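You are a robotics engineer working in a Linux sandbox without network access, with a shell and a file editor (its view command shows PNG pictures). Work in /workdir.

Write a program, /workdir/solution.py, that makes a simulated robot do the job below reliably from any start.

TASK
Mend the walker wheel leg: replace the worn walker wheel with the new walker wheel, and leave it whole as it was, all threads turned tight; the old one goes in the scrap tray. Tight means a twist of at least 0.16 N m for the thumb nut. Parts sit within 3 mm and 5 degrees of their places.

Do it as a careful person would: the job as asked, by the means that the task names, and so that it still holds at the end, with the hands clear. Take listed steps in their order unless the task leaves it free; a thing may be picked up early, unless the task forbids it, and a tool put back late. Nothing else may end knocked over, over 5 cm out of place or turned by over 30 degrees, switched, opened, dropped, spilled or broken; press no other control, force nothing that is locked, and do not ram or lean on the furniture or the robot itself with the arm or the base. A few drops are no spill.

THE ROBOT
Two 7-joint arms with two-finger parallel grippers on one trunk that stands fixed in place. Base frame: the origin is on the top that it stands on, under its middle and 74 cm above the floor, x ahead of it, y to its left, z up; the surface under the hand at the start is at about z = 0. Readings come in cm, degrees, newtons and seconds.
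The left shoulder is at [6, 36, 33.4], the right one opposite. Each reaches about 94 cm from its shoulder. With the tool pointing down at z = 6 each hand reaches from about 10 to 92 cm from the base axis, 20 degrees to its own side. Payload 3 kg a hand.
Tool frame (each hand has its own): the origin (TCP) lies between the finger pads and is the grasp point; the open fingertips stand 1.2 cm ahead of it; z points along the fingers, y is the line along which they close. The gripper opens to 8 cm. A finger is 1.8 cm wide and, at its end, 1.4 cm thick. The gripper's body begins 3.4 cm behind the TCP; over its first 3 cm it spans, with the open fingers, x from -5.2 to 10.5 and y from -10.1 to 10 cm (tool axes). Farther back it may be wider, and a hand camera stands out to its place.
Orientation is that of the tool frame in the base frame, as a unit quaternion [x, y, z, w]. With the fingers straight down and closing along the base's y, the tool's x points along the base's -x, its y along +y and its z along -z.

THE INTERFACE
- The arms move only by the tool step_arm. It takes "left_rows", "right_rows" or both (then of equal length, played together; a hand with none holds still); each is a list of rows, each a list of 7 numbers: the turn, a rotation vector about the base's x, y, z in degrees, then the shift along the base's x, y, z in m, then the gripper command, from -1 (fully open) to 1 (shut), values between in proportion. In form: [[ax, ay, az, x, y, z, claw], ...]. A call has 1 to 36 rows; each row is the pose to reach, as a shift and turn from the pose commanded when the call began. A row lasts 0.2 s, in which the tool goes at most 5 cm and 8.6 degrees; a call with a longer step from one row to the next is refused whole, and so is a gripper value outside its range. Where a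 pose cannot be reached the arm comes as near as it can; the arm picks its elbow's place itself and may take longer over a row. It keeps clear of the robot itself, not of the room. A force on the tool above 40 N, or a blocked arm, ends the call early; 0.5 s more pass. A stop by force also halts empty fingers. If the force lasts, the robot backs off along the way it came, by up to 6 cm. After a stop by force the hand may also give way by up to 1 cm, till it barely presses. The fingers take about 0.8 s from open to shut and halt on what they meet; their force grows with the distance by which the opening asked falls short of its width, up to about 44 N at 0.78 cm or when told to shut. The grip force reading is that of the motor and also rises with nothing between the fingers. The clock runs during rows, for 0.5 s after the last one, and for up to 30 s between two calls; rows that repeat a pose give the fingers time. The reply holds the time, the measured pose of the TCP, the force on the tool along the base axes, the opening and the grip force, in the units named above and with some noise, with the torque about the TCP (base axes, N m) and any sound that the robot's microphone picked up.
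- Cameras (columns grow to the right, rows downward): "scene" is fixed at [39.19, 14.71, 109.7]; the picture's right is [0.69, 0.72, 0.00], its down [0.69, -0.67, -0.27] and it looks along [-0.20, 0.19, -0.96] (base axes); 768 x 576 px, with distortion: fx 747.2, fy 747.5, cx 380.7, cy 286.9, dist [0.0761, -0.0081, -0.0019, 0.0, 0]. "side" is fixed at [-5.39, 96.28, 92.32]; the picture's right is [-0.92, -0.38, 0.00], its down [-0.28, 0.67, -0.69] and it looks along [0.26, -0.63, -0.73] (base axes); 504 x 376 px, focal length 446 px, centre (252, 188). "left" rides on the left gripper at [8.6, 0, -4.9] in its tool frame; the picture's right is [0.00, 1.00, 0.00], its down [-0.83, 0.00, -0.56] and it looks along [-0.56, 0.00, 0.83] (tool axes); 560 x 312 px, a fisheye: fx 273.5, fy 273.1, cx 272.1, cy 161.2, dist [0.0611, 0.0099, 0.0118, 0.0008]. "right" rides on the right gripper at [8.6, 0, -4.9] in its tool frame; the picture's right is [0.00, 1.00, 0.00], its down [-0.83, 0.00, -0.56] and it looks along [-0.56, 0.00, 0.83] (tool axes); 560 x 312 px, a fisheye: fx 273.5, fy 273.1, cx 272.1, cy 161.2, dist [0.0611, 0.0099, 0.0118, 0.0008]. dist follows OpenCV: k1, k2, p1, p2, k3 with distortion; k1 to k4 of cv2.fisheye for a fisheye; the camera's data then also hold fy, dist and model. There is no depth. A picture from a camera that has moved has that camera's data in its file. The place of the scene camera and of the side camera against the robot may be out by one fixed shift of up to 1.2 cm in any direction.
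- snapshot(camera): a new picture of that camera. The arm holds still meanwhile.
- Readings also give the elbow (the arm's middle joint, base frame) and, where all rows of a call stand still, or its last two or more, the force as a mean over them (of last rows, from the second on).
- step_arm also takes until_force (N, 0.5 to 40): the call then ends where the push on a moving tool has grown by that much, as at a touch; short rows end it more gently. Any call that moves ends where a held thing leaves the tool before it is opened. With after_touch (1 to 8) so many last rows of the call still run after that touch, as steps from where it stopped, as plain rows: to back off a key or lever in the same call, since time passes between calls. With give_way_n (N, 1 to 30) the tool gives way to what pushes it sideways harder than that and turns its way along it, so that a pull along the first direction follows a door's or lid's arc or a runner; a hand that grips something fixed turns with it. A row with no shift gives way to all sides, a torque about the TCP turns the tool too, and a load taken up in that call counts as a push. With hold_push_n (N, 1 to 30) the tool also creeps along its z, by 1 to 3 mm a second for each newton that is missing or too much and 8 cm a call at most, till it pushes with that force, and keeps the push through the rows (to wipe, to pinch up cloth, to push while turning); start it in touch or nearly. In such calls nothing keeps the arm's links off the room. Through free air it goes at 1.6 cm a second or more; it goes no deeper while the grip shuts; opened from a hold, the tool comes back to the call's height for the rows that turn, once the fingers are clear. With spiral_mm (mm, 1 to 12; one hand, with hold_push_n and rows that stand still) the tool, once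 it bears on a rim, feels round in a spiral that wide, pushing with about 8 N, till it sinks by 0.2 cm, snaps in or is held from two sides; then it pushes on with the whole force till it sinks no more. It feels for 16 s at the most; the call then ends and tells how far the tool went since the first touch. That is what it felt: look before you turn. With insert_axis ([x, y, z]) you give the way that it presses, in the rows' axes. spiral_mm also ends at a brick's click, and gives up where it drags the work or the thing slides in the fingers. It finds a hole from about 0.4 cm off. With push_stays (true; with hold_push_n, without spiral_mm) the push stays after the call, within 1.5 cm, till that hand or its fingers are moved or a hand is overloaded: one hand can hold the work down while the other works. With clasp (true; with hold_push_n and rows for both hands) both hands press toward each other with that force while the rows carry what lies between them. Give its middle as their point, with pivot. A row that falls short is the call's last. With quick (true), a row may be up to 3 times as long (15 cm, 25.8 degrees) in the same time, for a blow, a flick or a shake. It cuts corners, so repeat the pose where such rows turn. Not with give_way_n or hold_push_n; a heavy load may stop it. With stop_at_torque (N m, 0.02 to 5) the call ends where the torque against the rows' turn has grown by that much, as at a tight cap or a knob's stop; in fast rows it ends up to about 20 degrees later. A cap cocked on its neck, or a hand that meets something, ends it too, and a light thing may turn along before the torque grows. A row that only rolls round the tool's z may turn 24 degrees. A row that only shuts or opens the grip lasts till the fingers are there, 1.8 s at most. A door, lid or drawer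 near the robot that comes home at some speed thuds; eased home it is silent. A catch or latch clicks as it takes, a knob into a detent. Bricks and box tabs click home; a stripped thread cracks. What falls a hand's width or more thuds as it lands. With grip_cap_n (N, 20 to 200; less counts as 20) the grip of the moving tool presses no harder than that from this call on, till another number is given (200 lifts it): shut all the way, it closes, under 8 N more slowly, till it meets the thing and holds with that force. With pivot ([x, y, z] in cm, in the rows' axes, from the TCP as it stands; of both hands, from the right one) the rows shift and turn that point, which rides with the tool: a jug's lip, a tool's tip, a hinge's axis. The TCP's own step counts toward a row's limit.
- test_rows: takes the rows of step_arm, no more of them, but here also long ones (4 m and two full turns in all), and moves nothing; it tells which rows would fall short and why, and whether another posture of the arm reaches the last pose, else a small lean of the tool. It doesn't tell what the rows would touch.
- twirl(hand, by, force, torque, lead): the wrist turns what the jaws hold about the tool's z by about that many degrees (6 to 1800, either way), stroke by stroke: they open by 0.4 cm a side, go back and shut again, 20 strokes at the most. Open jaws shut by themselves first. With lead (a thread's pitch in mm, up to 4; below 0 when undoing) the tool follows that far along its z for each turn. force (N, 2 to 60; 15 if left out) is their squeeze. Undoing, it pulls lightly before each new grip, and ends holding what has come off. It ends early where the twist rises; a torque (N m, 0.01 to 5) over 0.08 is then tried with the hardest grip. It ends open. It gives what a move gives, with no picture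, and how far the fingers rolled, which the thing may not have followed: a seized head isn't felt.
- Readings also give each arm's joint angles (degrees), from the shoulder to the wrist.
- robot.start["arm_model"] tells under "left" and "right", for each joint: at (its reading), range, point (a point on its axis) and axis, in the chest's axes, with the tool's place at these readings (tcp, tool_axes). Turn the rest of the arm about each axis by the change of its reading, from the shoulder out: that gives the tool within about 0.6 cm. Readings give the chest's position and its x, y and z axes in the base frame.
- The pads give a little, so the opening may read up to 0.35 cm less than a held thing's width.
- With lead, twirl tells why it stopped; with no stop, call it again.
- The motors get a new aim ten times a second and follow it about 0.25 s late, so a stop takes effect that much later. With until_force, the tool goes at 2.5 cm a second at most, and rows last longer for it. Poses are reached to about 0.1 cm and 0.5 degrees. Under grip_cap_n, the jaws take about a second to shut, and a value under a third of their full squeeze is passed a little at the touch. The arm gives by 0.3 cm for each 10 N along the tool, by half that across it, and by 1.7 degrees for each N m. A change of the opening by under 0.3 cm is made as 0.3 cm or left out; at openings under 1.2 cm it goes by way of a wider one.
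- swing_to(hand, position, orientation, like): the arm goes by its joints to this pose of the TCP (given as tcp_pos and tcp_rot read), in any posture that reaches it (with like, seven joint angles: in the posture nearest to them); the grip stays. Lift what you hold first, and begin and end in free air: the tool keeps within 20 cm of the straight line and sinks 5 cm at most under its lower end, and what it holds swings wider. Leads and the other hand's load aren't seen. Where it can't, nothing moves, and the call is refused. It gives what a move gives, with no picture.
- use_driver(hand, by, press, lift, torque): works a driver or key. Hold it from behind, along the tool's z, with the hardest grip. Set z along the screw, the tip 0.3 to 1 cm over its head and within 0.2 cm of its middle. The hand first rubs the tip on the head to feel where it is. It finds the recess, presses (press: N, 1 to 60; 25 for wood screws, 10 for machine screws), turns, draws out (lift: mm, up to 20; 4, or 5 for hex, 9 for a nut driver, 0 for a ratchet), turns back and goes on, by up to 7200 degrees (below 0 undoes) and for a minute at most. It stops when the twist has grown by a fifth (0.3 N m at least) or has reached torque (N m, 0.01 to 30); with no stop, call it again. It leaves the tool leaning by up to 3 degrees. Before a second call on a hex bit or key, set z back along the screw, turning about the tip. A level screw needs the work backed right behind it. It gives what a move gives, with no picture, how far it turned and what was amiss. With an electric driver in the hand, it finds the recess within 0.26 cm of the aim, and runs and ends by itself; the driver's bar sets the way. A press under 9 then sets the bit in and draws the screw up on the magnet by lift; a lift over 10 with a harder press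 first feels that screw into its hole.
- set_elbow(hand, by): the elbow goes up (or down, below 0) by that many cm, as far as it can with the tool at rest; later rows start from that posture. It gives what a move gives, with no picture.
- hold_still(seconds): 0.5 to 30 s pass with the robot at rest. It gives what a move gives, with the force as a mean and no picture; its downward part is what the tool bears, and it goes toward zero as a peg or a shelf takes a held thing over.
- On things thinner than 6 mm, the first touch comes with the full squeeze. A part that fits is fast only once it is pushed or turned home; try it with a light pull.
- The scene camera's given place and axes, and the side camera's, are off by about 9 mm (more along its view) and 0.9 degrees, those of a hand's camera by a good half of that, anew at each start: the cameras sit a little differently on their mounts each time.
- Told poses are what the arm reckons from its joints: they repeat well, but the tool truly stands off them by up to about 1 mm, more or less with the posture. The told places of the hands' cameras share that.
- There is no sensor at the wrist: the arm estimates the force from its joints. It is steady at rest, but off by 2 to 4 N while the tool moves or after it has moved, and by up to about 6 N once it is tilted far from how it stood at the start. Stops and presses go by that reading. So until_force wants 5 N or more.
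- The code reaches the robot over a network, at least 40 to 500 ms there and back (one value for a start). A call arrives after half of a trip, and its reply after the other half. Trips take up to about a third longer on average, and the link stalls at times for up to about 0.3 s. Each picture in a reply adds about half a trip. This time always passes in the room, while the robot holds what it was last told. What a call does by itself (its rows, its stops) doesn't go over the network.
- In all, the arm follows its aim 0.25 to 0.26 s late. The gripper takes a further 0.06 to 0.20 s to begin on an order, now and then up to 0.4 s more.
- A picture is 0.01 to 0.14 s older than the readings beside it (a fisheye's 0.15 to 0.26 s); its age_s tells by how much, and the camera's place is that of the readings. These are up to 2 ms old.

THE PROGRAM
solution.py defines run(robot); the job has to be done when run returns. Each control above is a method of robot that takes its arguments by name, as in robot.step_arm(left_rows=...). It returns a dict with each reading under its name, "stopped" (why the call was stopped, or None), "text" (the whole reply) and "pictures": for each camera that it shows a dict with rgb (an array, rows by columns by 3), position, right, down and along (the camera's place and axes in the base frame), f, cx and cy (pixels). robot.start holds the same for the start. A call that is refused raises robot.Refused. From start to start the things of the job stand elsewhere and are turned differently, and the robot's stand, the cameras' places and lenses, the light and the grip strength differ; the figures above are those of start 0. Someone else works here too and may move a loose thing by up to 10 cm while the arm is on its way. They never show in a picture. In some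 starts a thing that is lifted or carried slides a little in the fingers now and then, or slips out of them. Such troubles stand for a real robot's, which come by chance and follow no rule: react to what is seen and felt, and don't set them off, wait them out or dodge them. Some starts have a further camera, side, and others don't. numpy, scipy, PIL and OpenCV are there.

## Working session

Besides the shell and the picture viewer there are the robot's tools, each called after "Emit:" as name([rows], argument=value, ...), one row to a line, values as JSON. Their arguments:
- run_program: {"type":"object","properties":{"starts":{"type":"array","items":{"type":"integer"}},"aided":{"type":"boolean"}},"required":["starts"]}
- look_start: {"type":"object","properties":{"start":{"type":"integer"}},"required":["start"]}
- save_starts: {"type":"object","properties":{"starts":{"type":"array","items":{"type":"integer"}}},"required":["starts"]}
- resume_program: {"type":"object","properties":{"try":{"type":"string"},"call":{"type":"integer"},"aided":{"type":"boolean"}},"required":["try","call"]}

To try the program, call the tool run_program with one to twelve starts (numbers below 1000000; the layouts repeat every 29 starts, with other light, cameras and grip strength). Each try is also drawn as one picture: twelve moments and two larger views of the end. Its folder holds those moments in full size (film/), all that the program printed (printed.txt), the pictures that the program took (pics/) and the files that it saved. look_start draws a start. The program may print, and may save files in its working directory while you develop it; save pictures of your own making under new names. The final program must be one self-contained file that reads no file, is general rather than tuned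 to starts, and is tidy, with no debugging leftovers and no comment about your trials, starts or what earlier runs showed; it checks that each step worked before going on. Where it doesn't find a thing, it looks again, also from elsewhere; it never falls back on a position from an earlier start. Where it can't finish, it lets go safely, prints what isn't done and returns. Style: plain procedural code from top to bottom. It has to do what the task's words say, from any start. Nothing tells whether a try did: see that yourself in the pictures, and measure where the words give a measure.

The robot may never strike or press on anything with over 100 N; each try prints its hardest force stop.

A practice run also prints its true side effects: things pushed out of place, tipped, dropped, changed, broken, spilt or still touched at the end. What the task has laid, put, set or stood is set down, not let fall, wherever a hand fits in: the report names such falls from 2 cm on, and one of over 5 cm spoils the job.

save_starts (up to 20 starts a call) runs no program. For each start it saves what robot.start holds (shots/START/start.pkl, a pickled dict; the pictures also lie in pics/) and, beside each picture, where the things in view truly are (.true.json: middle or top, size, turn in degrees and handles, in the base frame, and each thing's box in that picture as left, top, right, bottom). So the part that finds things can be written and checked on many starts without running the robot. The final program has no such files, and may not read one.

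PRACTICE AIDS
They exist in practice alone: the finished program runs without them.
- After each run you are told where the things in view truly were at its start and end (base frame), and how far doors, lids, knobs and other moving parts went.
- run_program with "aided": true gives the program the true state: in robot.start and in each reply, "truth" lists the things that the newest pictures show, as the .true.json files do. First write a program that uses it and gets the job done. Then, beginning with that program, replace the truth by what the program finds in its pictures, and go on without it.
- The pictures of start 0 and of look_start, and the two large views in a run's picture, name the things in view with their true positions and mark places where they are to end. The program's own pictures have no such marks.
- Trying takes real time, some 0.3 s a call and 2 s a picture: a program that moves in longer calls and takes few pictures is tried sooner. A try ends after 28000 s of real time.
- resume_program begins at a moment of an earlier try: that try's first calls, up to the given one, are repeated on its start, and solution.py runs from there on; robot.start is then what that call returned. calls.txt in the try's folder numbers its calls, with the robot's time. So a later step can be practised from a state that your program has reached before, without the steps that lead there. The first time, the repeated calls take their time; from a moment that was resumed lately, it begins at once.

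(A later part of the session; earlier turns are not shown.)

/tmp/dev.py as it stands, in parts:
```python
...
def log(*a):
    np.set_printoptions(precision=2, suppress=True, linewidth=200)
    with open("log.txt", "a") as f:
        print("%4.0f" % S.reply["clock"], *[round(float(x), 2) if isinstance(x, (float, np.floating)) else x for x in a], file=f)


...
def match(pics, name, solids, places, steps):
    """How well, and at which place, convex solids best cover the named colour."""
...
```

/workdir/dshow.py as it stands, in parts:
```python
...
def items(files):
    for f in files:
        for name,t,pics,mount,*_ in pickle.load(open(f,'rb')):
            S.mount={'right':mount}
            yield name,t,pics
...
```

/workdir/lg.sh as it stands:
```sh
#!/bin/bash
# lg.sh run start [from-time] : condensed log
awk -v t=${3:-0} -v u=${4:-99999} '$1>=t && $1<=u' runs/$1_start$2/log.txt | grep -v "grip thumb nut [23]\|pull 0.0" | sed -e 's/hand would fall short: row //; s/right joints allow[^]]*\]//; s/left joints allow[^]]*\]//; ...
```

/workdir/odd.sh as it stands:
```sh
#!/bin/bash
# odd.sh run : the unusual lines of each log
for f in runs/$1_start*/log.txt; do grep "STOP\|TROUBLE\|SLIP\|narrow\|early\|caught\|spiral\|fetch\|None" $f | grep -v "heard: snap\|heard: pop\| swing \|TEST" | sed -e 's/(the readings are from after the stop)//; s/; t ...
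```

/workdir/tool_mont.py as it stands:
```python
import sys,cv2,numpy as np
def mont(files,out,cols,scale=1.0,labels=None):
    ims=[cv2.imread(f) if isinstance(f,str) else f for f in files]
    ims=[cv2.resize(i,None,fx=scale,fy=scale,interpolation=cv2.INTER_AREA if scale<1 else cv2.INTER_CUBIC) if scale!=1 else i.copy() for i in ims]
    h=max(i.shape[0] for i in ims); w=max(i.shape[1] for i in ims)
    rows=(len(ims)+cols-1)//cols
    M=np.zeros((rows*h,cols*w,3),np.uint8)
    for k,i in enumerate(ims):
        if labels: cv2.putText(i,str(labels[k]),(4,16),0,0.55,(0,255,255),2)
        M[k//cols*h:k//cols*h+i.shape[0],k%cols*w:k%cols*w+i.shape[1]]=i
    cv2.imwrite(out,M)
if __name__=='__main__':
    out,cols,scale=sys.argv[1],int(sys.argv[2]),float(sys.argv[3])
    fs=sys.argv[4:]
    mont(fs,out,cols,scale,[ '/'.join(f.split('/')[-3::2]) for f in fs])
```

Emit:
run_program(starts=[175,176,177,178,179,180,181,182,183,184,197,226])

```text
start 175: the program ran to its end; ended at 689 s after 364 calls; force stops 0; side effects: none; picture: runs/044_start175/film.png
truly, at the start (base frame, cm): new walker wheel middle [23.4, -24.7, 1.7], turned 158.0 degrees; spacer bush middle [36.0, 4.0, 10.5], turned -90.0 degrees; axle washer middle [36.0, 4.0, 11.3], turned -90.0 degrees; thumb nut middle [36.0, 4.0, 12.2], turned -90.0 degrees; axle cap middle [36.0, 4.0, 14.1], turned -90.0 degrees; worn walker wheel middle [36.0, 4.0, 8.1], turned -90.0 degrees; scrap top [21.2, -3.2, 0.4], turned -83.0 degrees; wheel leaflet middle [58.1, 14.7, 13.3], turned -84.0 degrees; peg board middle [23.5, 20.0, 0.9], turned -90.0 degrees
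truly, at the end (base frame, cm): new walker wheel middle [36.0, 4.0, 8.1], turned -116.0 degrees; spacer bush middle [36.1, 4.0, 10.5], turned -29.0 degrees; thumb nut middle [36.0, 4.0, 12.2], turned -151.0 degrees; axle cap middle [36.0, 4.0, 14.1], turned -59.0 degrees; worn walker wheel middle [21.1, -3.3, 2.1], turned -107.0 degrees; scrap top [21.2, -3.2, 0.4], turned -83.0 degrees; wheel leaflet middle [58.1, 14.7, 13.3], turned -84.0 degrees; scrap tray middle [21.2, -3.2, 1.8], turned -83.0 degrees; peg board middle [23.5, 20.0, 0.9], turned -90.0 degrees
Done.

start 176: the program ran to its end; ended at 735 s after 338 calls; force stops 1, the hardest at 40 N; side effects: none; picture: runs/044_start176/film.png
truly, at the start (base frame, cm): new walker wheel middle [24.0, 8.3, 1.7], turned -161.0 degrees; spacer bush middle [36.0, 14.0, 10.5], turned -90.0 degrees; axle washer middle [36.0, 14.0, 11.3], turned -90.0 degrees; thumb nut middle [36.0, 14.0, 12.2], turned -90.0 degrees; axle cap middle [36.0, 14.0, 14.1], turned -90.0 degrees; worn walker wheel middle [36.0, 14.0, 8.1], turned -90.0 degrees; scrap top [38.2, -12.6, 0.4], turned -109.0 degrees; scrap tray middle [38.2, -12.6, 1.8], turned -109.0 degrees; wheel leaflet middle [56.3, 25.7, 13.3], turned -96.0 degrees
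truly, at the end (base frame, cm): new walker wheel middle [36.0, 14.1, 8.1], turned -160.0 degrees; spacer bush middle [36.0, 14.1, 10.5], turned -107.0 degrees; axle washer middle [36.1, 14.0, 11.3], turned 36.0 degrees; thumb nut middle [36.0, 14.0, 12.2], turned 47.0 degrees; axle cap middle [36.0, 14.0, 14.1], turned -92.0 degrees; worn walker wheel middle [38.3, -12.5, 2.1], turned -93.0 degrees; scrap top [38.3, -12.6, 0.4], turned -109.0 degrees; wheel leaflet middle [56.3, 25.7, 13.3], turned -96.0 degrees; peg board middle [23.5, 30.0, 0.9], turned -90.0 degrees; scrap tray middle [38.3, -12.6, 1.8], turned -109.0 degrees
Done.

start 177: the program ran to its end; ended at 685 s after 341 calls; force stops 0; side effects: none; picture: runs/044_start177/film.png
truly, at the start (base frame, cm): new walker wheel middle [3.6, 17.5, 1.7], turned 146.0 degrees; spacer bush middle [31.0, 19.0, 10.5], turned -90.0 degrees; axle washer middle [31.0, 19.0, 11.3], turned -90.0 degrees; thumb nut middle [31.0, 19.0, 12.2], turned -90.0 degrees; axle cap middle [31.0, 19.0, 14.1], turned -90.0 degrees; worn walker wheel middle [31.0, 19.0, 8.1], turned -90.0 degrees; scrap top [35.1, -1.8, 0.4], turned -107.0 degrees; wheel leaflet middle [53.5, 33.1, 13.3], turned -93.0 degrees; peg board middle [18.5, 35.0, 0.9], turned -90.0 degrees
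truly, at the end (base frame, cm): new walker wheel middle [31.1, 19.0, 8.1], turned 88.0 degrees; spacer bush middle [31.1, 19.0, 10.5], turned -107.0 degrees; axle washer middle [31.1, 19.0, 11.3], turned -92.0 degrees; thumb nut middle [31.0, 19.0, 12.2], turned -173.0 degrees; axle cap middle [31.0, 19.0, 14.1], turned -91.0 degrees; worn walker wheel middle [35.2, -1.9, 2.1], turned -87.0 degrees; scrap top [35.1, -1.8, 0.4], turned -107.0 degrees; wheel leaflet middle [53.5, 33.1, 13.3], turned -93.0 degrees; peg board middle [18.5, 35.0, 0.9], turned -90.0 degrees; scrap tray middle [35.1, -1.8, 1.8], turned -107.0 degrees
Done.

start 178: the program ran to its end; ended at 619 s after 323 calls; force stops 0; side effects: none; picture: runs/044_start178/film.png
truly, at the start (base frame, cm): new walker wheel middle [16.3, -5.3, 1.7], turned -31.0 degrees; spacer bush middle [36.0, 14.0, 10.5], turned -90.0 degrees; axle washer middle [36.0, 14.0, 11.3], turned -90.0 degrees; thumb nut middle [36.0, 14.0, 12.2], turned -90.0 degrees; axle cap middle [36.0, 14.0, 14.1], turned -90.0 degrees; worn walker wheel middle [36.0, 14.0, 8.1], turned -90.0 degrees; scrap top [37.8, -2.9, 0.4], turned 102.0 degrees; wheel leaflet middle [59.6, 24.7, 13.3], turned -90.0 degrees; scrap tray middle [37.8, -2.9, 1.8], turned 102.0 degrees; peg board middle [23.5, 30.0, 0.9], turned -90.0 degrees
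truly, at the end (base frame, cm): new walker wheel middle [36.0, 14.0, 8.1], turned -34.0 degrees; spacer bush middle [36.0, 14.0, 10.5], turned 167.0 degrees; axle washer middle [36.0, 14.0, 11.3], turned 81.0 degrees; thumb nut middle [36.0, 14.0, 12.2], turned -117.0 degrees; axle cap middle [36.0, 14.0, 14.1], turned -61.0 degrees; worn walker wheel middle [37.8, -2.9, 2.1], turned -63.0 degrees; scrap top [37.8, -2.9, 0.4], turned 102.0 degrees; scrap tray middle [37.8, -2.9, 1.8], turned 102.0 degrees; wheel leaflet middle [59.6, 24.7, 13.3], turned -90.0 degrees; peg board middle [23.5, 30.0, 0.9], turned -90.0 degrees
Done.

start 179: the program ran to its end; ended at 714 s after 381 calls; force stops 0; side effects: none; picture: runs/044_start179/film.png
truly, at the start (base frame, cm): new walker wheel middle [20.4, -20.2, 1.7], turned -116.0 degrees; spacer bush middle [36.0, 4.0, 10.5], turned -90.0 degrees; axle washer middle [36.0, 4.0, 11.3], turned -90.0 degrees; thumb nut middle [36.0, 4.0, 12.2], turned -90.0 degrees; axle cap middle [36.0, 4.0, 14.1], turned -90.0 degrees; worn walker wheel middle [36.0, 4.0, 8.1], turned -90.0 degrees; scrap top [45.2, -15.3, 0.4], turned -65.0 degrees; wheel leaflet middle [57.8, 21.7, 13.3], turned -80.0 degrees; scrap tray middle [45.2, -15.3, 1.8], turned -65.0 degrees; knurled knob middle [41.0, -41.0, 1.0], turned -90.0 degrees; peg board middle [23.5, 20.0, 0.9], turned -90.0 degrees; tablet stand middle [78.1, 41.7, 54.5], turned 85.0 degrees
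truly, at the end (base frame, cm): new walker wheel middle [36.0, 3.9, 8.1], turned -27.0 degrees; spacer bush middle [36.0, 4.0, 10.5], turned -91.0 degrees; axle washer middle [36.1, 4.0, 11.3], turned -91.0 degrees; thumb nut middle [36.0, 4.0, 12.2], turned -52.0 degrees; axle cap middle [36.0, 4.0, 14.1], turned -74.0 degrees; worn walker wheel middle [45.1, -15.2, 2.1], turned -80.0 degrees; scrap top [45.2, -15.3, 0.4], turned -65.0 degrees; wheel leaflet middle [57.8, 21.7, 13.3], turned -80.0 degrees; peg board middle [23.5, 20.0, 0.9], turned -90.0 degrees; scrap tray middle [45.2, -15.3, 1.8], turned -65.0 degrees
Done.

start 180: the program ran to its end; ended at 614 s after 342 calls; force stops 0; side effects: none; picture: runs/044_start180/film.png
truly, at the start (base frame, cm): new walker wheel middle [8.2, -18.1, 1.7], turned -55.0 degrees; spacer bush middle [36.0, -6.0, 10.5], turned -90.0 degrees; axle washer middle [36.0, -6.0, 11.3], turned -90.0 degrees; thumb nut middle [36.0, -6.0, 12.2], turned -90.0 degrees; axle cap middle [36.0, -6.0, 14.1], turned -90.0 degrees; worn walker wheel middle [36.0, -6.0, 8.1], turned -90.0 degrees; scrap top [52.4, -27.3, 0.4], turned -94.0 degrees; wheel leaflet middle [55.4, 4.5, 13.3], turned -89.0 degrees; scrap tray middle [52.4, -27.3, 1.8], turned -94.0 degrees; knurled knob middle [41.0, -51.0, 1.0], turned -90.0 degrees; window lid middle [33.0, -52.5, 1.2], turned -90.0 degrees
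truly, at the end (base frame, cm): new walker wheel middle [36.0, -6.0, 8.1], turned -51.0 degrees; spacer bush middle [36.0, -5.9, 10.5], turned 1.0 degrees; axle washer middle [36.0, -6.0, 11.3], turned 61.0 degrees; thumb nut middle [36.0, -6.0, 12.2], turned -42.0 degrees; axle cap middle [36.0, -6.0, 14.1], turned 61.0 degrees; worn walker wheel middle [52.5, -27.3, 2.1], turned 115.0 degrees; scrap top [52.4, -27.3, 0.4], turned -94.0 degrees; wheel leaflet middle [55.4, 4.5, 13.3], turned -89.0 degrees; peg board middle [23.5, 10.0, 0.9], turned -90.0 degrees; scrap tray middle [52.4, -27.3, 1.8], turned -94.0 degrees
Done.

start 181: the program ran to its end; ended at 663 s after 377 calls; force stops 0; side effects: none; picture: runs/044_start181/film.png
truly, at the start (base frame, cm): new walker wheel middle [15.7, -10.7, 1.7], turned -174.0 degrees; spacer bush middle [36.0, 4.0, 10.5], turned -90.0 degrees; axle washer middle [36.0, 4.0, 11.3], turned -90.0 degrees; thumb nut middle [36.0, 4.0, 12.2], turned -90.0 degrees; axle cap middle [36.0, 4.0, 14.1], turned -90.0 degrees; worn walker wheel middle [36.0, 4.0, 8.1], turned -90.0 degrees; scrap top [40.8, -18.0, 0.4], turned -75.0 degrees; wheel leaflet middle [61.3, 26.5, 13.3], turned -91.0 degrees; scrap tray middle [40.8, -18.0, 1.8], turned -75.0 degrees
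truly, at the end (base frame, cm): new walker wheel middle [36.0, 4.1, 8.1], turned -170.0 degrees; spacer bush middle [36.1, 4.0, 10.5], turned -119.0 degrees; axle washer middle [36.1, 4.0, 11.3], turned 165.0 degrees; thumb nut middle [36.0, 4.0, 12.2], turned -153.0 degrees; axle cap middle [36.0, 4.0, 14.1], turned -94.0 degrees; worn walker wheel middle [40.8, -18.0, 2.1], turned -86.0 degrees; scrap top [40.8, -18.0, 0.4], turned -75.0 degrees; peg board middle [23.5, 20.0, 0.9], turned -90.0 degrees; scrap tray middle [40.8, -18.0, 1.8], turned -75.0 degrees; wheel leaflet middle [61.3, 26.5, 13.3], turned -91.0 degrees
Done.

start 182: the program ran to its end; ended at 1264 s after 585 calls; force stops 0; side effects: none; picture: runs/044_start182/film.png
truly, at the start (base frame, cm): new walker wheel middle [12.0, -13.6, 1.7], turned 27.0 degrees; spacer bush middle [36.0, 9.0, 10.5], turned -90.0 degrees; axle washer middle [36.0, 9.0, 11.3], turned -90.0 degrees; thumb nut middle [36.0, 9.0, 12.2], turned -90.0 degrees; axle cap middle [36.0, 9.0, 14.1], turned -90.0 degrees; worn walker wheel middle [36.0, 9.0, 8.1], turned -90.0 degrees; scrap top [35.7, -11.2, 0.4], turned -94.0 degrees; wheel leaflet middle [58.0, 26.6, 13.3], turned -97.0 degrees; peg board middle [23.5, 25.0, 0.9], turned -90.0 degrees
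truly, at the end (base frame, cm): new walker wheel middle [12.0, -13.6, 1.7], turned 27.0 degrees; spacer bush middle [36.0, 9.0, 10.5], turned -90.0 degrees; axle washer middle [35.9, 9.0, 11.3], turned -100.0 degrees; thumb nut middle [13.9, 8.8, 0.7], turned 135.0 degrees; axle cap middle [22.0, 5.0, 0.9], turned 177.0 degrees; worn walker wheel middle [36.0, 9.0, 8.1], turned -90.0 degrees; scrap top [35.7, -11.2, 0.4], turned -94.0 degrees; scrap tray middle [35.7, -11.2, 1.8], turned -94.0 degrees; peg board middle [23.5, 25.0, 0.9], turned -90.0 degrees; wheel leaflet middle [58.0, 26.6, 13.3], turned -97.0 degrees
Stopped: the spacer is not between the fingers. Not done: take the spacer off, put the worn wheel in the tray, gather the small parts, put the new wheel on, put the spacer on, put the washer on, put the thumb nut on, put the axle cap on

start 183: the program ran to its end; ended at 616 s after 424 calls; force stops 0; side effects: none; picture: runs/044_start183/film.png
truly, at the start (base frame, cm): new walker wheel middle [8.1, -17.4, 1.7], turned -132.0 degrees; spacer bush middle [31.0, -1.0, 10.5], turned -90.0 degrees; axle washer middle [31.0, -1.0, 11.3], turned -90.0 degrees; thumb nut middle [31.0, -1.0, 12.2], turned -90.0 degrees; axle cap middle [31.0, -1.0, 14.1], turned -90.0 degrees; worn walker wheel middle [31.0, -1.0, 8.1], turned -90.0 degrees; scrap top [37.2, -20.5, 0.4], turned 105.0 degrees; wheel leaflet middle [52.8, 14.7, 13.3], turned -85.0 degrees; knurled knob middle [36.0, -46.0, 1.0], turned -90.0 degrees; scrap tray middle [37.2, -20.5, 1.8], turned 105.0 degrees; window lid middle [28.0, -47.5, 1.2], turned -90.0 degrees; cup wheel middle [36.5, -60.5, 1.5], turned -50.0 degrees
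truly, at the end (base frame, cm): new walker wheel middle [31.0, -0.9, 8.1], turned -130.0 degrees; spacer bush middle [31.0, -1.0, 10.5], turned -91.0 degrees; axle washer middle [31.0, -1.0, 11.3], turned -75.0 degrees; thumb nut middle [31.0, -1.0, 12.2], turned 72.0 degrees; axle cap middle [31.0, -1.0, 14.1], turned 131.0 degrees; worn walker wheel middle [37.2, -20.4, 2.1], turned -108.0 degrees; scrap top [37.2, -20.5, 0.4], turned 105.0 degrees; wheel leaflet middle [52.8, 14.7, 13.3], turned -85.0 degrees; scrap tray middle [37.2, -20.5, 1.8], turned 105.0 degrees; peg board middle [18.5, 15.0, 0.9], turned -90.0 degrees
Done.

start 184: the program ran to its end; ended at 780 s after 374 calls; force stops 0; side effects: none; picture: runs/044_start184/film.png
truly, at the start (base frame, cm): new walker wheel middle [18.9, -8.2, 1.7], turned 137.0 degrees; spacer bush middle [36.0, 4.0, 10.5], turned -90.0 degrees; axle washer middle [36.0, 4.0, 11.3], turned -90.0 degrees; thumb nut middle [36.0, 4.0, 12.2], turned -90.0 degrees; axle cap middle [36.0, 4.0, 14.1], turned -90.0 degrees; worn walker wheel middle [36.0, 4.0, 8.1], turned -90.0 degrees; scrap top [46.3, -19.8, 0.4], turned -73.0 degrees; wheel leaflet middle [56.8, 13.8, 13.3], turned -89.0 degrees; scrap tray middle [46.3, -19.8, 1.8], turned -73.0 degrees; knurled knob middle [41.0, -41.0, 1.0], turned -90.0 degrees
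truly, at the end (base frame, cm): new walker wheel middle [36.0, 4.0, 8.1], turned 135.0 degrees; spacer bush middle [36.0, 4.1, 10.5], turned -1.0 degrees; axle washer middle [36.0, 4.0, 11.3], turned -90.0 degrees; thumb nut middle [36.0, 4.0, 12.2], turned -65.0 degrees; axle cap middle [36.0, 4.0, 14.1], turned 75.0 degrees; worn walker wheel middle [46.3, -19.8, 2.1], turned -11.0 degrees; scrap top [46.3, -19.8, 0.4], turned -73.0 degrees; wheel leaflet middle [56.8, 13.8, 13.3], turned -89.0 degrees; peg board middle [23.5, 20.0, 0.9], turned -90.0 degrees; scrap tray middle [46.3, -19.8, 1.8], turned -73.0 degrees
Done.

start 197: the program ran to its end; ended at 766 s after 425 calls; force stops 0; side effects: none; picture: runs/044_start197/film.png
truly, at the start (base frame, cm): new walker wheel middle [11.1, -21.2, 1.7], turned -156.0 degrees; spacer bush middle [36.0, -1.0, 10.5], turned -90.0 degrees; axle washer middle [36.0, -1.0, 11.3], turned -90.0 degrees; thumb nut middle [36.0, -1.0, 12.2], turned -90.0 degrees; axle cap middle [36.0, -1.0, 14.1], turned -90.0 degrees; worn walker wheel middle [36.0, -1.0, 8.1], turned -90.0 degrees; scrap top [32.7, -16.6, 0.4], turned -100.0 degrees; wheel leaflet middle [55.4, 13.5, 13.3], turned -89.0 degrees; knurled knob middle [41.0, -46.0, 1.0], turned -90.0 degrees; window lid middle [33.0, -47.5, 1.2], turned -90.0 degrees; scrap tray middle [32.7, -16.6, 1.8], turned -100.0 degrees; alarm lens middle [25.0, -49.5, 1.2], turned -90.0 degrees; cup wheel middle [41.5, -60.5, 1.5], turned -50.0 degrees
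truly, at the end (base frame, cm): new walker wheel middle [36.0, -1.0, 8.1], turned -128.0 degrees; spacer bush middle [36.1, -1.0, 10.5], turned 8.0 degrees; axle washer middle [35.9, -1.0, 11.3], turned 44.0 degrees; thumb nut middle [36.0, -1.0, 12.2], turned 59.0 degrees; axle cap middle [36.0, -1.0, 14.1], turned -95.0 degrees; worn walker wheel middle [32.7, -16.6, 2.1], turned -122.0 degrees; scrap top [32.7, -16.6, 0.4], turned -100.0 degrees; wheel leaflet middle [55.4, 13.5, 13.3], turned -89.0 degrees; scrap tray middle [32.7, -16.6, 1.8], turned -100.0 degrees; peg board middle [23.5, 15.0, 0.9], turned -90.0 degrees
Done.

start 226: the program ran to its end; ended at 719 s after 365 calls; force stops 0; side effects: none; picture: runs/044_start226/film.png
truly, at the start (base frame, cm): new walker wheel middle [11.1, -21.2, 1.7], turned -156.0 degrees; spacer bush middle [36.0, -1.0, 10.5], turned -90.0 degrees; axle washer middle [36.0, -1.0, 11.3], turned -90.0 degrees; thumb nut middle [36.0, -1.0, 12.2], turned -90.0 degrees; axle cap middle [36.0, -1.0, 14.1], turned -90.0 degrees; worn walker wheel middle [36.0, -1.0, 8.1], turned -90.0 degrees; scrap top [32.7, -16.6, 0.4], turned -101.0 degrees; wheel leaflet middle [55.4, 13.4, 13.3], turned -89.0 degrees; scrap tray middle [32.7, -16.6, 1.8], turned -101.0 degrees; knurled knob middle [41.0, -46.0, 1.0], turned -90.0 degrees; window lid middle [33.0, -47.5, 1.2], turned -90.0 degrees
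truly, at the end (base frame, cm): new walker wheel middle [36.0, -1.0, 8.1], turned -122.0 degrees; spacer bush middle [36.1, -1.0, 10.5], turned -90.0 degrees; axle washer middle [36.1, -1.0, 11.3], turned 44.0 degrees; thumb nut middle [36.0, -1.0, 12.2], turned 56.0 degrees; axle cap middle [36.0, -1.0, 14.1], turned -97.0 degrees; worn walker wheel middle [32.7, -16.6, 2.1], turned -117.0 degrees; scrap top [32.7, -16.6, 0.4], turned -101.0 degrees; wheel leaflet middle [55.4, 13.4, 13.3], turned -89.0 degrees; scrap tray middle [32.7, -16.6, 1.8], turned -101.0 degrees; peg board middle [23.5, 15.0, 0.9], turned -90.0 degrees
Done.
```

```bash
cd /workdir; W=150 ./lg.sh 044 182 150 1300 | grep -v TEST | awk 'NR<=30 || /TROUBLE|grip|STOP|pose/' | head -70; echo; ./odd.sh 044 | grep -v "^182"; echo; W=150 ./lg.sh 044 175 | grep "washer\|cap\|nut"; grep "held wheel" runs/044_start197/log.txt runs/044_start226/log.txt
```

```text
 208 pull 0.51
 211 STOP stopped in row 6 (right hand): the held thing left the tool; [""] [36.01 8.99 16.93] 0.0
 211 SLIP thumb nut [36.01 8.99 16.93]
 232 part thumb nut 0.57 [35.93 4.34 0.86]
 250 pose thumb nut 0.29 [36.89 4.14 2.71] [0.29 0.8 0.53] 4
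 250 part thumb nut 0.42 [50.85 6.78 0.86]
 276 pose thumb nut 0.26 [51.64 6.53 0.54] [-0.09 -1. -0.03] 4
 276 search thumb nut [36.01 8.99 0. ] None
 285 part thumb nut 0.47 [34.28 13.82 0.86]
 311 pose thumb nut 0.25 [33.97 13.53 2.01] [ 0.83 -0.11 0.55] 4
 311 part thumb nut 0.45 [40.53 6.04 0.86]
 342 pose thumb nut 0.36 [39.82 5.93 2.24] [ 0.03 -0.98 0.21] 4
 342 search thumb nut [36.01 8.99 0. ] None
 351 part thumb nut 0.51 [39.75 8.04 9.52]
 369 pose thumb nut 0.32 [39.82 8.43 9.56] [-0.97 0.24 0.03] 4
 369 part thumb nut 0.44 [39.3 9.56 9.52]
 393 pose thumb nut 0.36 [39.55 9.72 8.87] [-0.89 -0.15 -0.42] 4
 393 search thumb nut [35.98 8.97 8.65] None
 402 part thumb nut 0.44 [58.81 6. 0.86]
 419 pose thumb nut 0.32 [58.65 5.68 1.54] [-0.16 -0.97 -0.17] 3
 419 part thumb nut 0.44 [55.47 19.83 0.86]
 434 pose thumb nut 0.4 [54.89 18.65 2.45] [-0.05 0.99 0.1 ] 2
 434 search thumb nut [51.01 8.99 0. ] None
 440 part thumb nut 0.55 [35.71 32.97 0.86]
 459 pose thumb nut 0.24 [35.63 31.08 3.55] [ 1. 0.02 -0.02] 4
 459 part thumb nut 0.54 [36.48 15.43 0.86]
 491 pose thumb nut 0.27 [36.02 15.65 0.81] [ 0.83 -0.02 0.56] 4
 491 search thumb nut [40.65 23.26 0. ] None
 500 part thumb nut 0.55 [26.05 14.96 0.86]
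 526 pose thumb nut 0.35 [25.99 14.53 0.55] [ 1. 0.02 -0.04] 4
 558 pose thumb nut 0.41 [25.9 29.41 0.23] [ 1. -0.03 -0.03] 4
 589 pose thumb nut 0.35 [32.89 6.42 0.57] [-0.05 -0.11 0.99] 4
 617 pose thumb nut 0.27 [ 9.72 -10.49 0.27] [ 0.13 -0.26 0.96] 4
 633 pose thumb nut 0.64 [60.92 34.12 3.05] [ 1. -0.01 0.03] 1
 656 pose thumb nut 0.37 [57.77 27.9 1.21] [-0.99 0.11 0.07] 2
 700 pose thumb nut 0.27 [38.72 31.53 3.38] [0.04 1. 0.05] 4
 726 pose thumb nut 0.28 [40.1 32.58 0.84] [-0.86 0.22 0.47] 4
 770 pose thumb nut 0.27 [ 5.88 -0.31 -0. ] [ 0.86 -0.07 -0.51] 4
 802 pose thumb nut 0.44 [ 12.18 -10.15 0.38] [ 0.99 -0.05 -0.1 ] 3
 835 pose thumb nut 0.48 [ 11.88 -16.7 1.4 ] [ 0.99 -0.06 -0.1 ] 3
 858 grip washer 3.04 [36. 9. 12.33]
 865 STOP stopped in row 11 (right hand): the held thing left the tool; [""] [13.97 9. 7.58] 0.0
 894 pose washer 0.39 [34.19 6.91 7.69] [-0.01 0.14 -0.99] 4
 921 pose washer 0.3 [37.9 19.85 -0.36] [ 0.52 0.64 -0.57] 4
 945 pose washer 0.28 [37.69 19.88 -0.01] [-0.12 -0.87 0.49] 4
 954 pose washer 0.52 [ 6.66 27.55 1.62] [-0.53 -0.27 -0.81] 1
 982 pose washer 0.33 [13.96 8.85 1.18] [ 0.01 0.03 -1. ] 4
1003 pose washer 0.34 [13.94 8.87 1.2 ] [ 0.02 -0.03 1. ] 4
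1022 pose washer 0.37 [ 15.18 -13. 1.9 ] [-0.42 0.81 0.41] 3
1041 pose washer 0.37 [ 16.23 -13.44 1.29] [ 0.99 0.07 -0.12] 3
1075 pose washer 0.34 [56.31 6.19 -1. ] [0.24 0.8 0.55] 3
1088 pose washer 0.23 [56.75 8.51 -0.86] [ 0.46 -0.07 -0.89] 3
1111 pose washer 0.29 [40.11 33.43 3.09] [-1. -0.01 -0.06] 4
1135 pose washer 0.32 [36.98 30.94 2.83] [-0.93 -0.02 0.37] 4
1199 pose washer 0.47 [ 4.19 -28.38 -0.86] [0.38 0.13 0.92] 1
1228 grip spacer 2.62 [35.98 8.99 11.32]
1232 TROUBLE the spacer is not between the fingers
1241 grip spacer 2.51 [35.94 8.99 11.26]
1245 TROUBLE the spacer is not between the fingers
1259 grip spacer 2.51 [35.93 8.99 11.35]
1263 TROUBLE the spacer is not between the fingers

176  471 STOP stopped in row 6 (right hand): the force on the tool passed its limit at 40 N [, 'stops so far: 1, the hardest at 40 N'] [ 3.92 12.25 1.27] 4.32
177  312 narrow robot 2.37 -0.13 3.15
177  312 narrow robot 2.34 -0.16 23.48
197  461 STOP stopped in row 4 (right hand): the held thing left the tool [] [ 55.87 -17.16 7.18] 0.0
197  461 SLIP thumb nut [ 55.87 -17.16 7.18]
226  274 STOP out of reach ['right hand out of reach, approached as far as the arm can: row 5 (row 5: the arm would meet the other arm; short by 2.3 cm and 0.0 degrees)', ] [

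 43 grip axle cap 1.72 [36. 3.97 14.63]
 57 parked axle cap [ 40.07 -10.07 1.32] [142.31 0. ] 7 0
 192 parked thumb nut [ 46.02 -16.05 1.34] [175.87 0.11] 7 0
 205 grip washer 2.65 [36.02 3.94 12.3 ]
 223 parked washer [12.04 11.96 1.31] [262.81 0. ] 7 0
 433 part washer 0.85 [12.06 12. 0.12]
 433 fit washer [12.07 11.96 0. 0. 0. ] 0.73 0.04 [ 12.03 11.97 1.2 262.84 0. ]
 444 ref washer 1.24 [ 0.02 -0.01 -0.04] 0.65 [-0.07 1.24 1.28]
 446 grip washer 2.63 [12.1 11.88 1.25]
 470 down washer 11.21
 479 part thumb nut 0.73 [ 46.15 -16.02 0.86]
 479 fit thumb nut [ 46.19 -16.1 0. 0. 0. ] 0.71 0.17 [ 46.03 -16.05 1.2 -3.51 0. ]
 490 ref thumb nut 1.44 [ 0.03 0.02 -0.1 ] 0.67 [0.01 1.44 1.54]
 515 down thumb nut 12.2
 654 part axle cap 0.91 [ 40.15 -10.02 0.72]
 654 fit axle cap [ 40.16 -10.07 0. 0. 0. ] 0.95 0.05 [ 40.11 -10.06 1.2 112.25 0. ]
 662 ref axle cap 1.41 [ 0.01 -0.01 -0.04] 0.73 [0. 1.41 1.45]
 664 grip axle cap 1.68 [ 40.16 -10.07 1.4 ]
 679 down axle cap 13.27
 686 cap [36.07 3.84 13.24 0. 0. ] 0.84
runs/044_start197/log.txt: 279 held wheel 0.57 [ 0.01 -0.01 -0.02  0.35  0.04]
runs/044_start197/log.txt: 337 held wheel 0.54 [-0.08 -0.03 -0.11  0.26 -0.57]
runs/044_start226/log.txt: 303 held wheel 0.57 [ 0.01 -0.08  0.03  0.93 -1.58]
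runs/044_start226/log.txt: 371 held wheel 0.58 [-0.08 -0.01  0.04  0.39  0.89]
```

View /workdir/runs/044_start175/film.png

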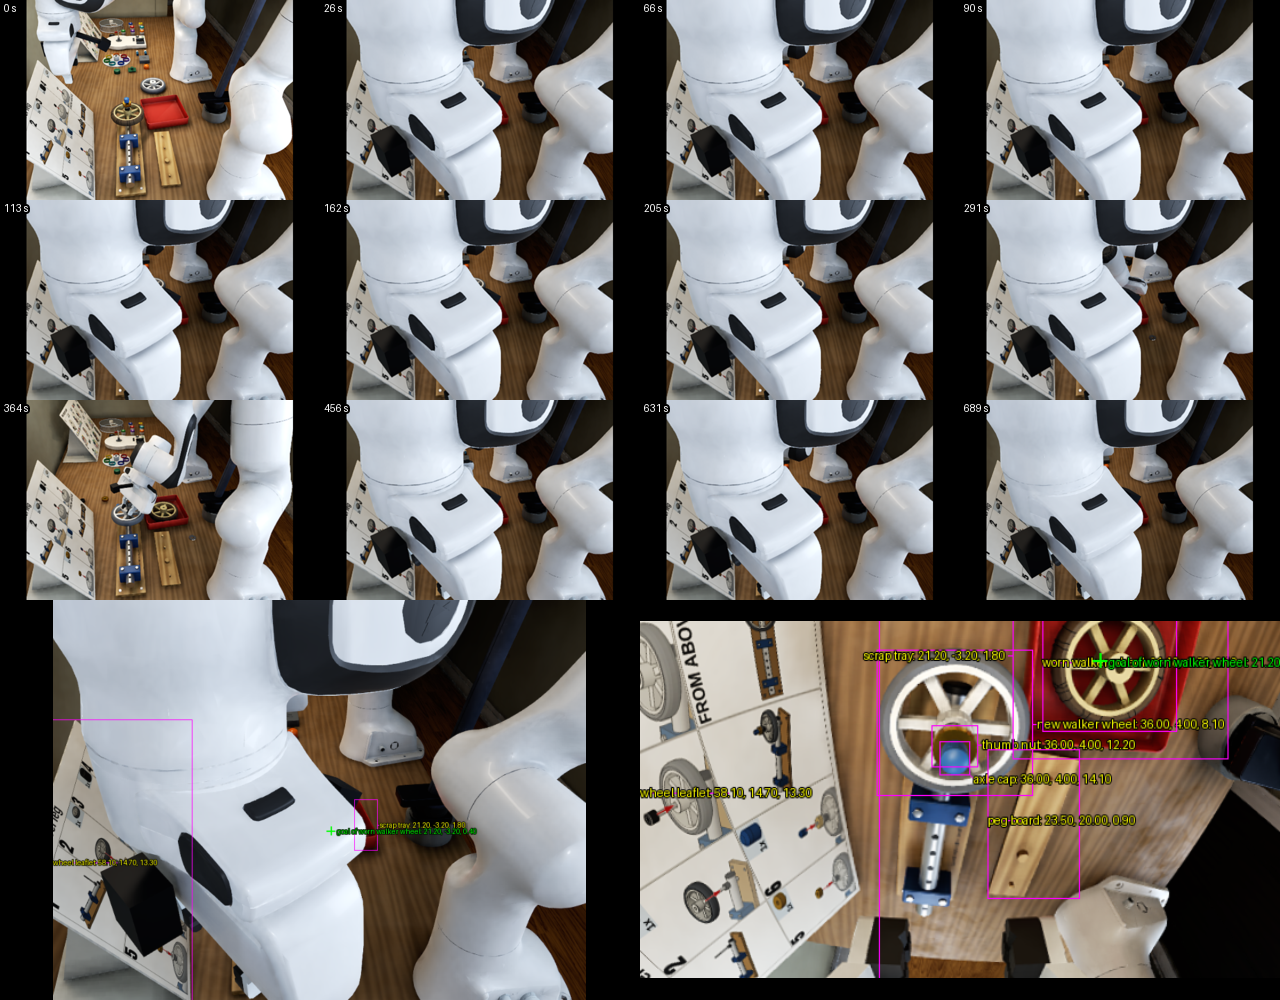

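```bash
cd /workdir && awk '$1>=195 && $1<=235' runs/044_start182/log.txt | cut -c1-160; awk '$2>205 && $2<235' runs/044_start182/calls.txt | tr '\n' ';'; sed -n '/^def by_axle/,/^def roll/p' p6_job.py; d=runs/044_start182/pics; python3 tool_mont.py m.png 2 1.3 $(ls $d/*right.png | sed -n '10,15p')
```

```text
 201 grip thumb nut 2.93 [35.95  9.02 13.66]
 208 pull 0.51
 211 STOP stopped in row 6 (right hand): the held thing left the tool; the commanded pose is now the measured one ["right joints allow a turn about the tool's z
 211 SLIP thumb nut [36.01  8.99 16.93]
 225 grip thumb nut 2.28 [35.71  8.96 13.52]
 232 part thumb nut 0.57 [35.93  4.34  0.86]
102 206.0 s step_arm;103 208.2 s step_arm;104 210.7 s step_arm;105 212.5 s step_arm;106 214.2 s step_arm;107 214.8 s test_rows;108 219.3 s step_arm;109 220.9 s step_arm;110 223.1 s step_arm;111 224.7 s step_arm;112 226.9 s step_arm;113 228.7 s step_arm;114 229.3 s test_rows;115 231.9 s step_arm;116 232.3 s snapshot;def by_axle(name):
    return name not in S.place or np.linalg.norm(S.place[name][:2] - S.axle) < 2


def grip_on_axle(hand, name):
    """Take hold of a part that sits on the axle; tells whether it is there."""
    part = PARTS[name]
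    travel(hand, [[over_axle(hand, 19)]], 2 * part.radius + 1.6)
    settle(hand, over_axle(hand, 16.6), 0.06)
    feel(hand, (S.nut if name == "thumb nut" else part.seat) + part.tips + TIP, 8, 0.5)
    if grip(hand, name, part.radius):
        return True
    rise(hand, 19)
    return False


def roll(hand, yaw):
```

View /workdir/m.png

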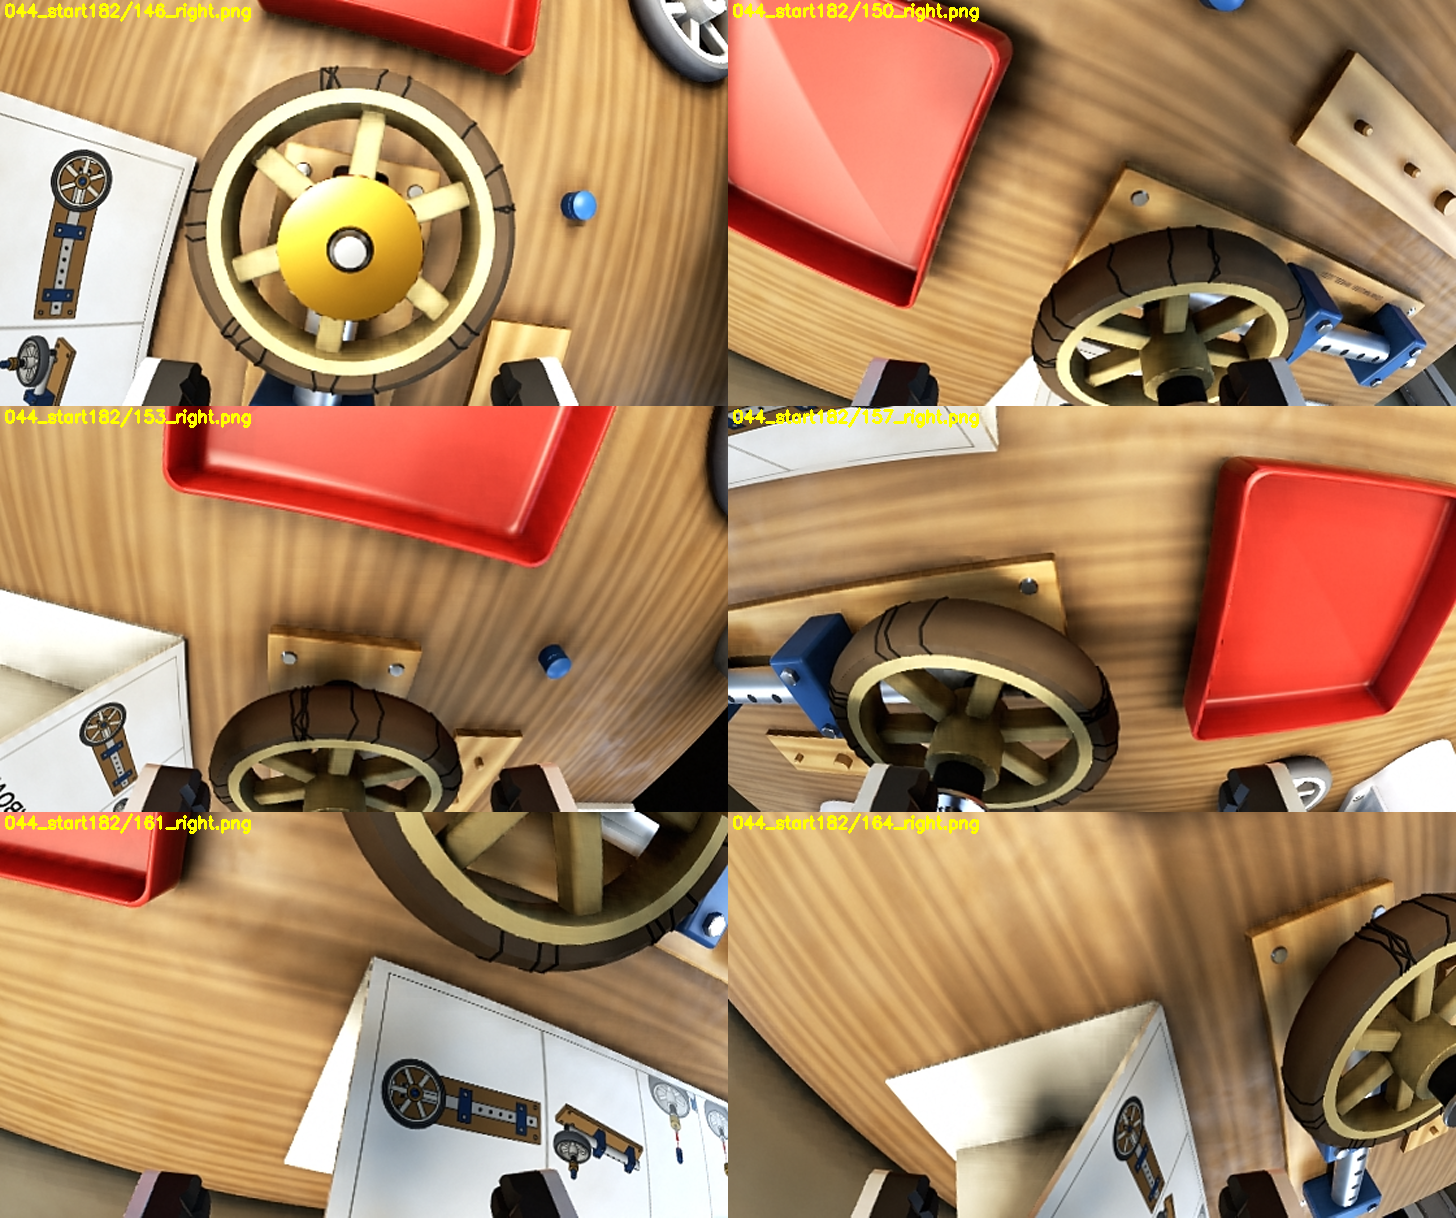

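```bash
cd /workdir && python3 - <<'EOF'
import glob,re,numpy as np,collections
W=collections.defaultdict(list); P=collections.defaultdict(list)
for f in sorted(glob.glob('runs/0[2-4]*/log.txt')):
    if int(f[5:8])<26: continue
    L=open(f).read().split('\n')
    for i,l in enumerate(L):
        m=re.match(r' *\d+ grip ([a-z ]+) (\d\.\d+)',l)
        if m: W[m.group(1)].append(float(m.group(2)))
        m=re.match(r' *\d+ pose ([a-z ]+) (\d\.\d+).* (\d)$',l)
        if m and float(m.group(2))>0.4 and int(m.group(3))>1: P[m.group(1)].append((float(m.group(2)),f[5:-8].replace('_start','/')))
for k,v in W.items():
    v=np.sort(v); print(k,len(v),'low',v[v>0.5][:8],'high',v[-8:])
for k,v in P.items(): print(k,len(v),sorted(v)[:12])
EOF
```

```text
thumb nut 1020 low [2.28 2.88 2.89 2.89 2.89 2.89 2.89 2.89] high [3.05 3.05 3.05 3.05 3.05 3.05 3.05 3.05]
axle cap 134 low [1.65 1.65 1.65 1.66 1.66 1.66 1.66 1.67] high [1.73 1.73 1.73 1.73 1.73 1.73 1.73 1.74]
spacer 133 low [1.78 1.78 1.78 1.78 1.78 1.78 1.78 1.78] high [1.92 1.92 1.92 1.92 1.92 2.51 2.51 2.62]
washer 120 low [2.46 2.47 2.48 2.48 2.48 2.48 2.48 2.48] high [2.67 2.67 2.68 2.68 2.68 2.69 2.97 3.04]
worn wheel 96 low [2.67 2.74 2.75 2.75 2.83 2.83 2.87 2.88] high [2.94 2.94 2.94 2.95 2.95 2.95 2.96 2.96]
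new wheel 81 low [0.77 0.77 0.77 0.77 0.77 0.77 2.66 2.66] high [2.94 2.94 2.94 2.94 2.94 2.95 2.95 2.98]
thumb nut 30 [(0.41, '031/94'), (0.41, '044/182'), (0.44, '044/182'), (0.48, '044/182'), (0.55, '031/94'), (0.57, '035/134'), (0.66, '031/94'), (0.75, '032/129'), (0.77, '032/129'), (0.79, '031/94'), (0.82, '035/134'), (0.84, '031/94')]
axle cap 19 [(0.59, '031/94'), (0.7, '031/94'), (0.7, '031/94'), (0.79, '036/138'), (0.85, '036/138'), (0.85, '036/138'), (0.87, '032/117'), (0.88, '032/117'), (0.88, '036/138'), (0.89, '032/33'), (0.89, '035/142'), (0.89, '044/197')]
spacer 20 [(0.7, '036/138'), (0.74, '040/165'), (0.78, '040/172'), (0.81, '044/181'), (0.87, '032/128'), (0.88, '032/127'), (0.89, '036/138'), (0.89, '040/168'), (0.9, '032/117'), (0.9, '040/165'), (0.9, '040/168'), (0.91, '032/117')]
washer 15 [(0.77, '035/138'), (0.78, '032/117'), (0.8, '032/23'), (0.8, '032/35'), (0.8, '032/35'), (0.81, '032/23'), (0.82, '032/35'), (0.82, '040/164'), (0.83, '035/135'), (0.83, '035/135'), (0.84, '035/135'), (0.85, '040/164')]
```

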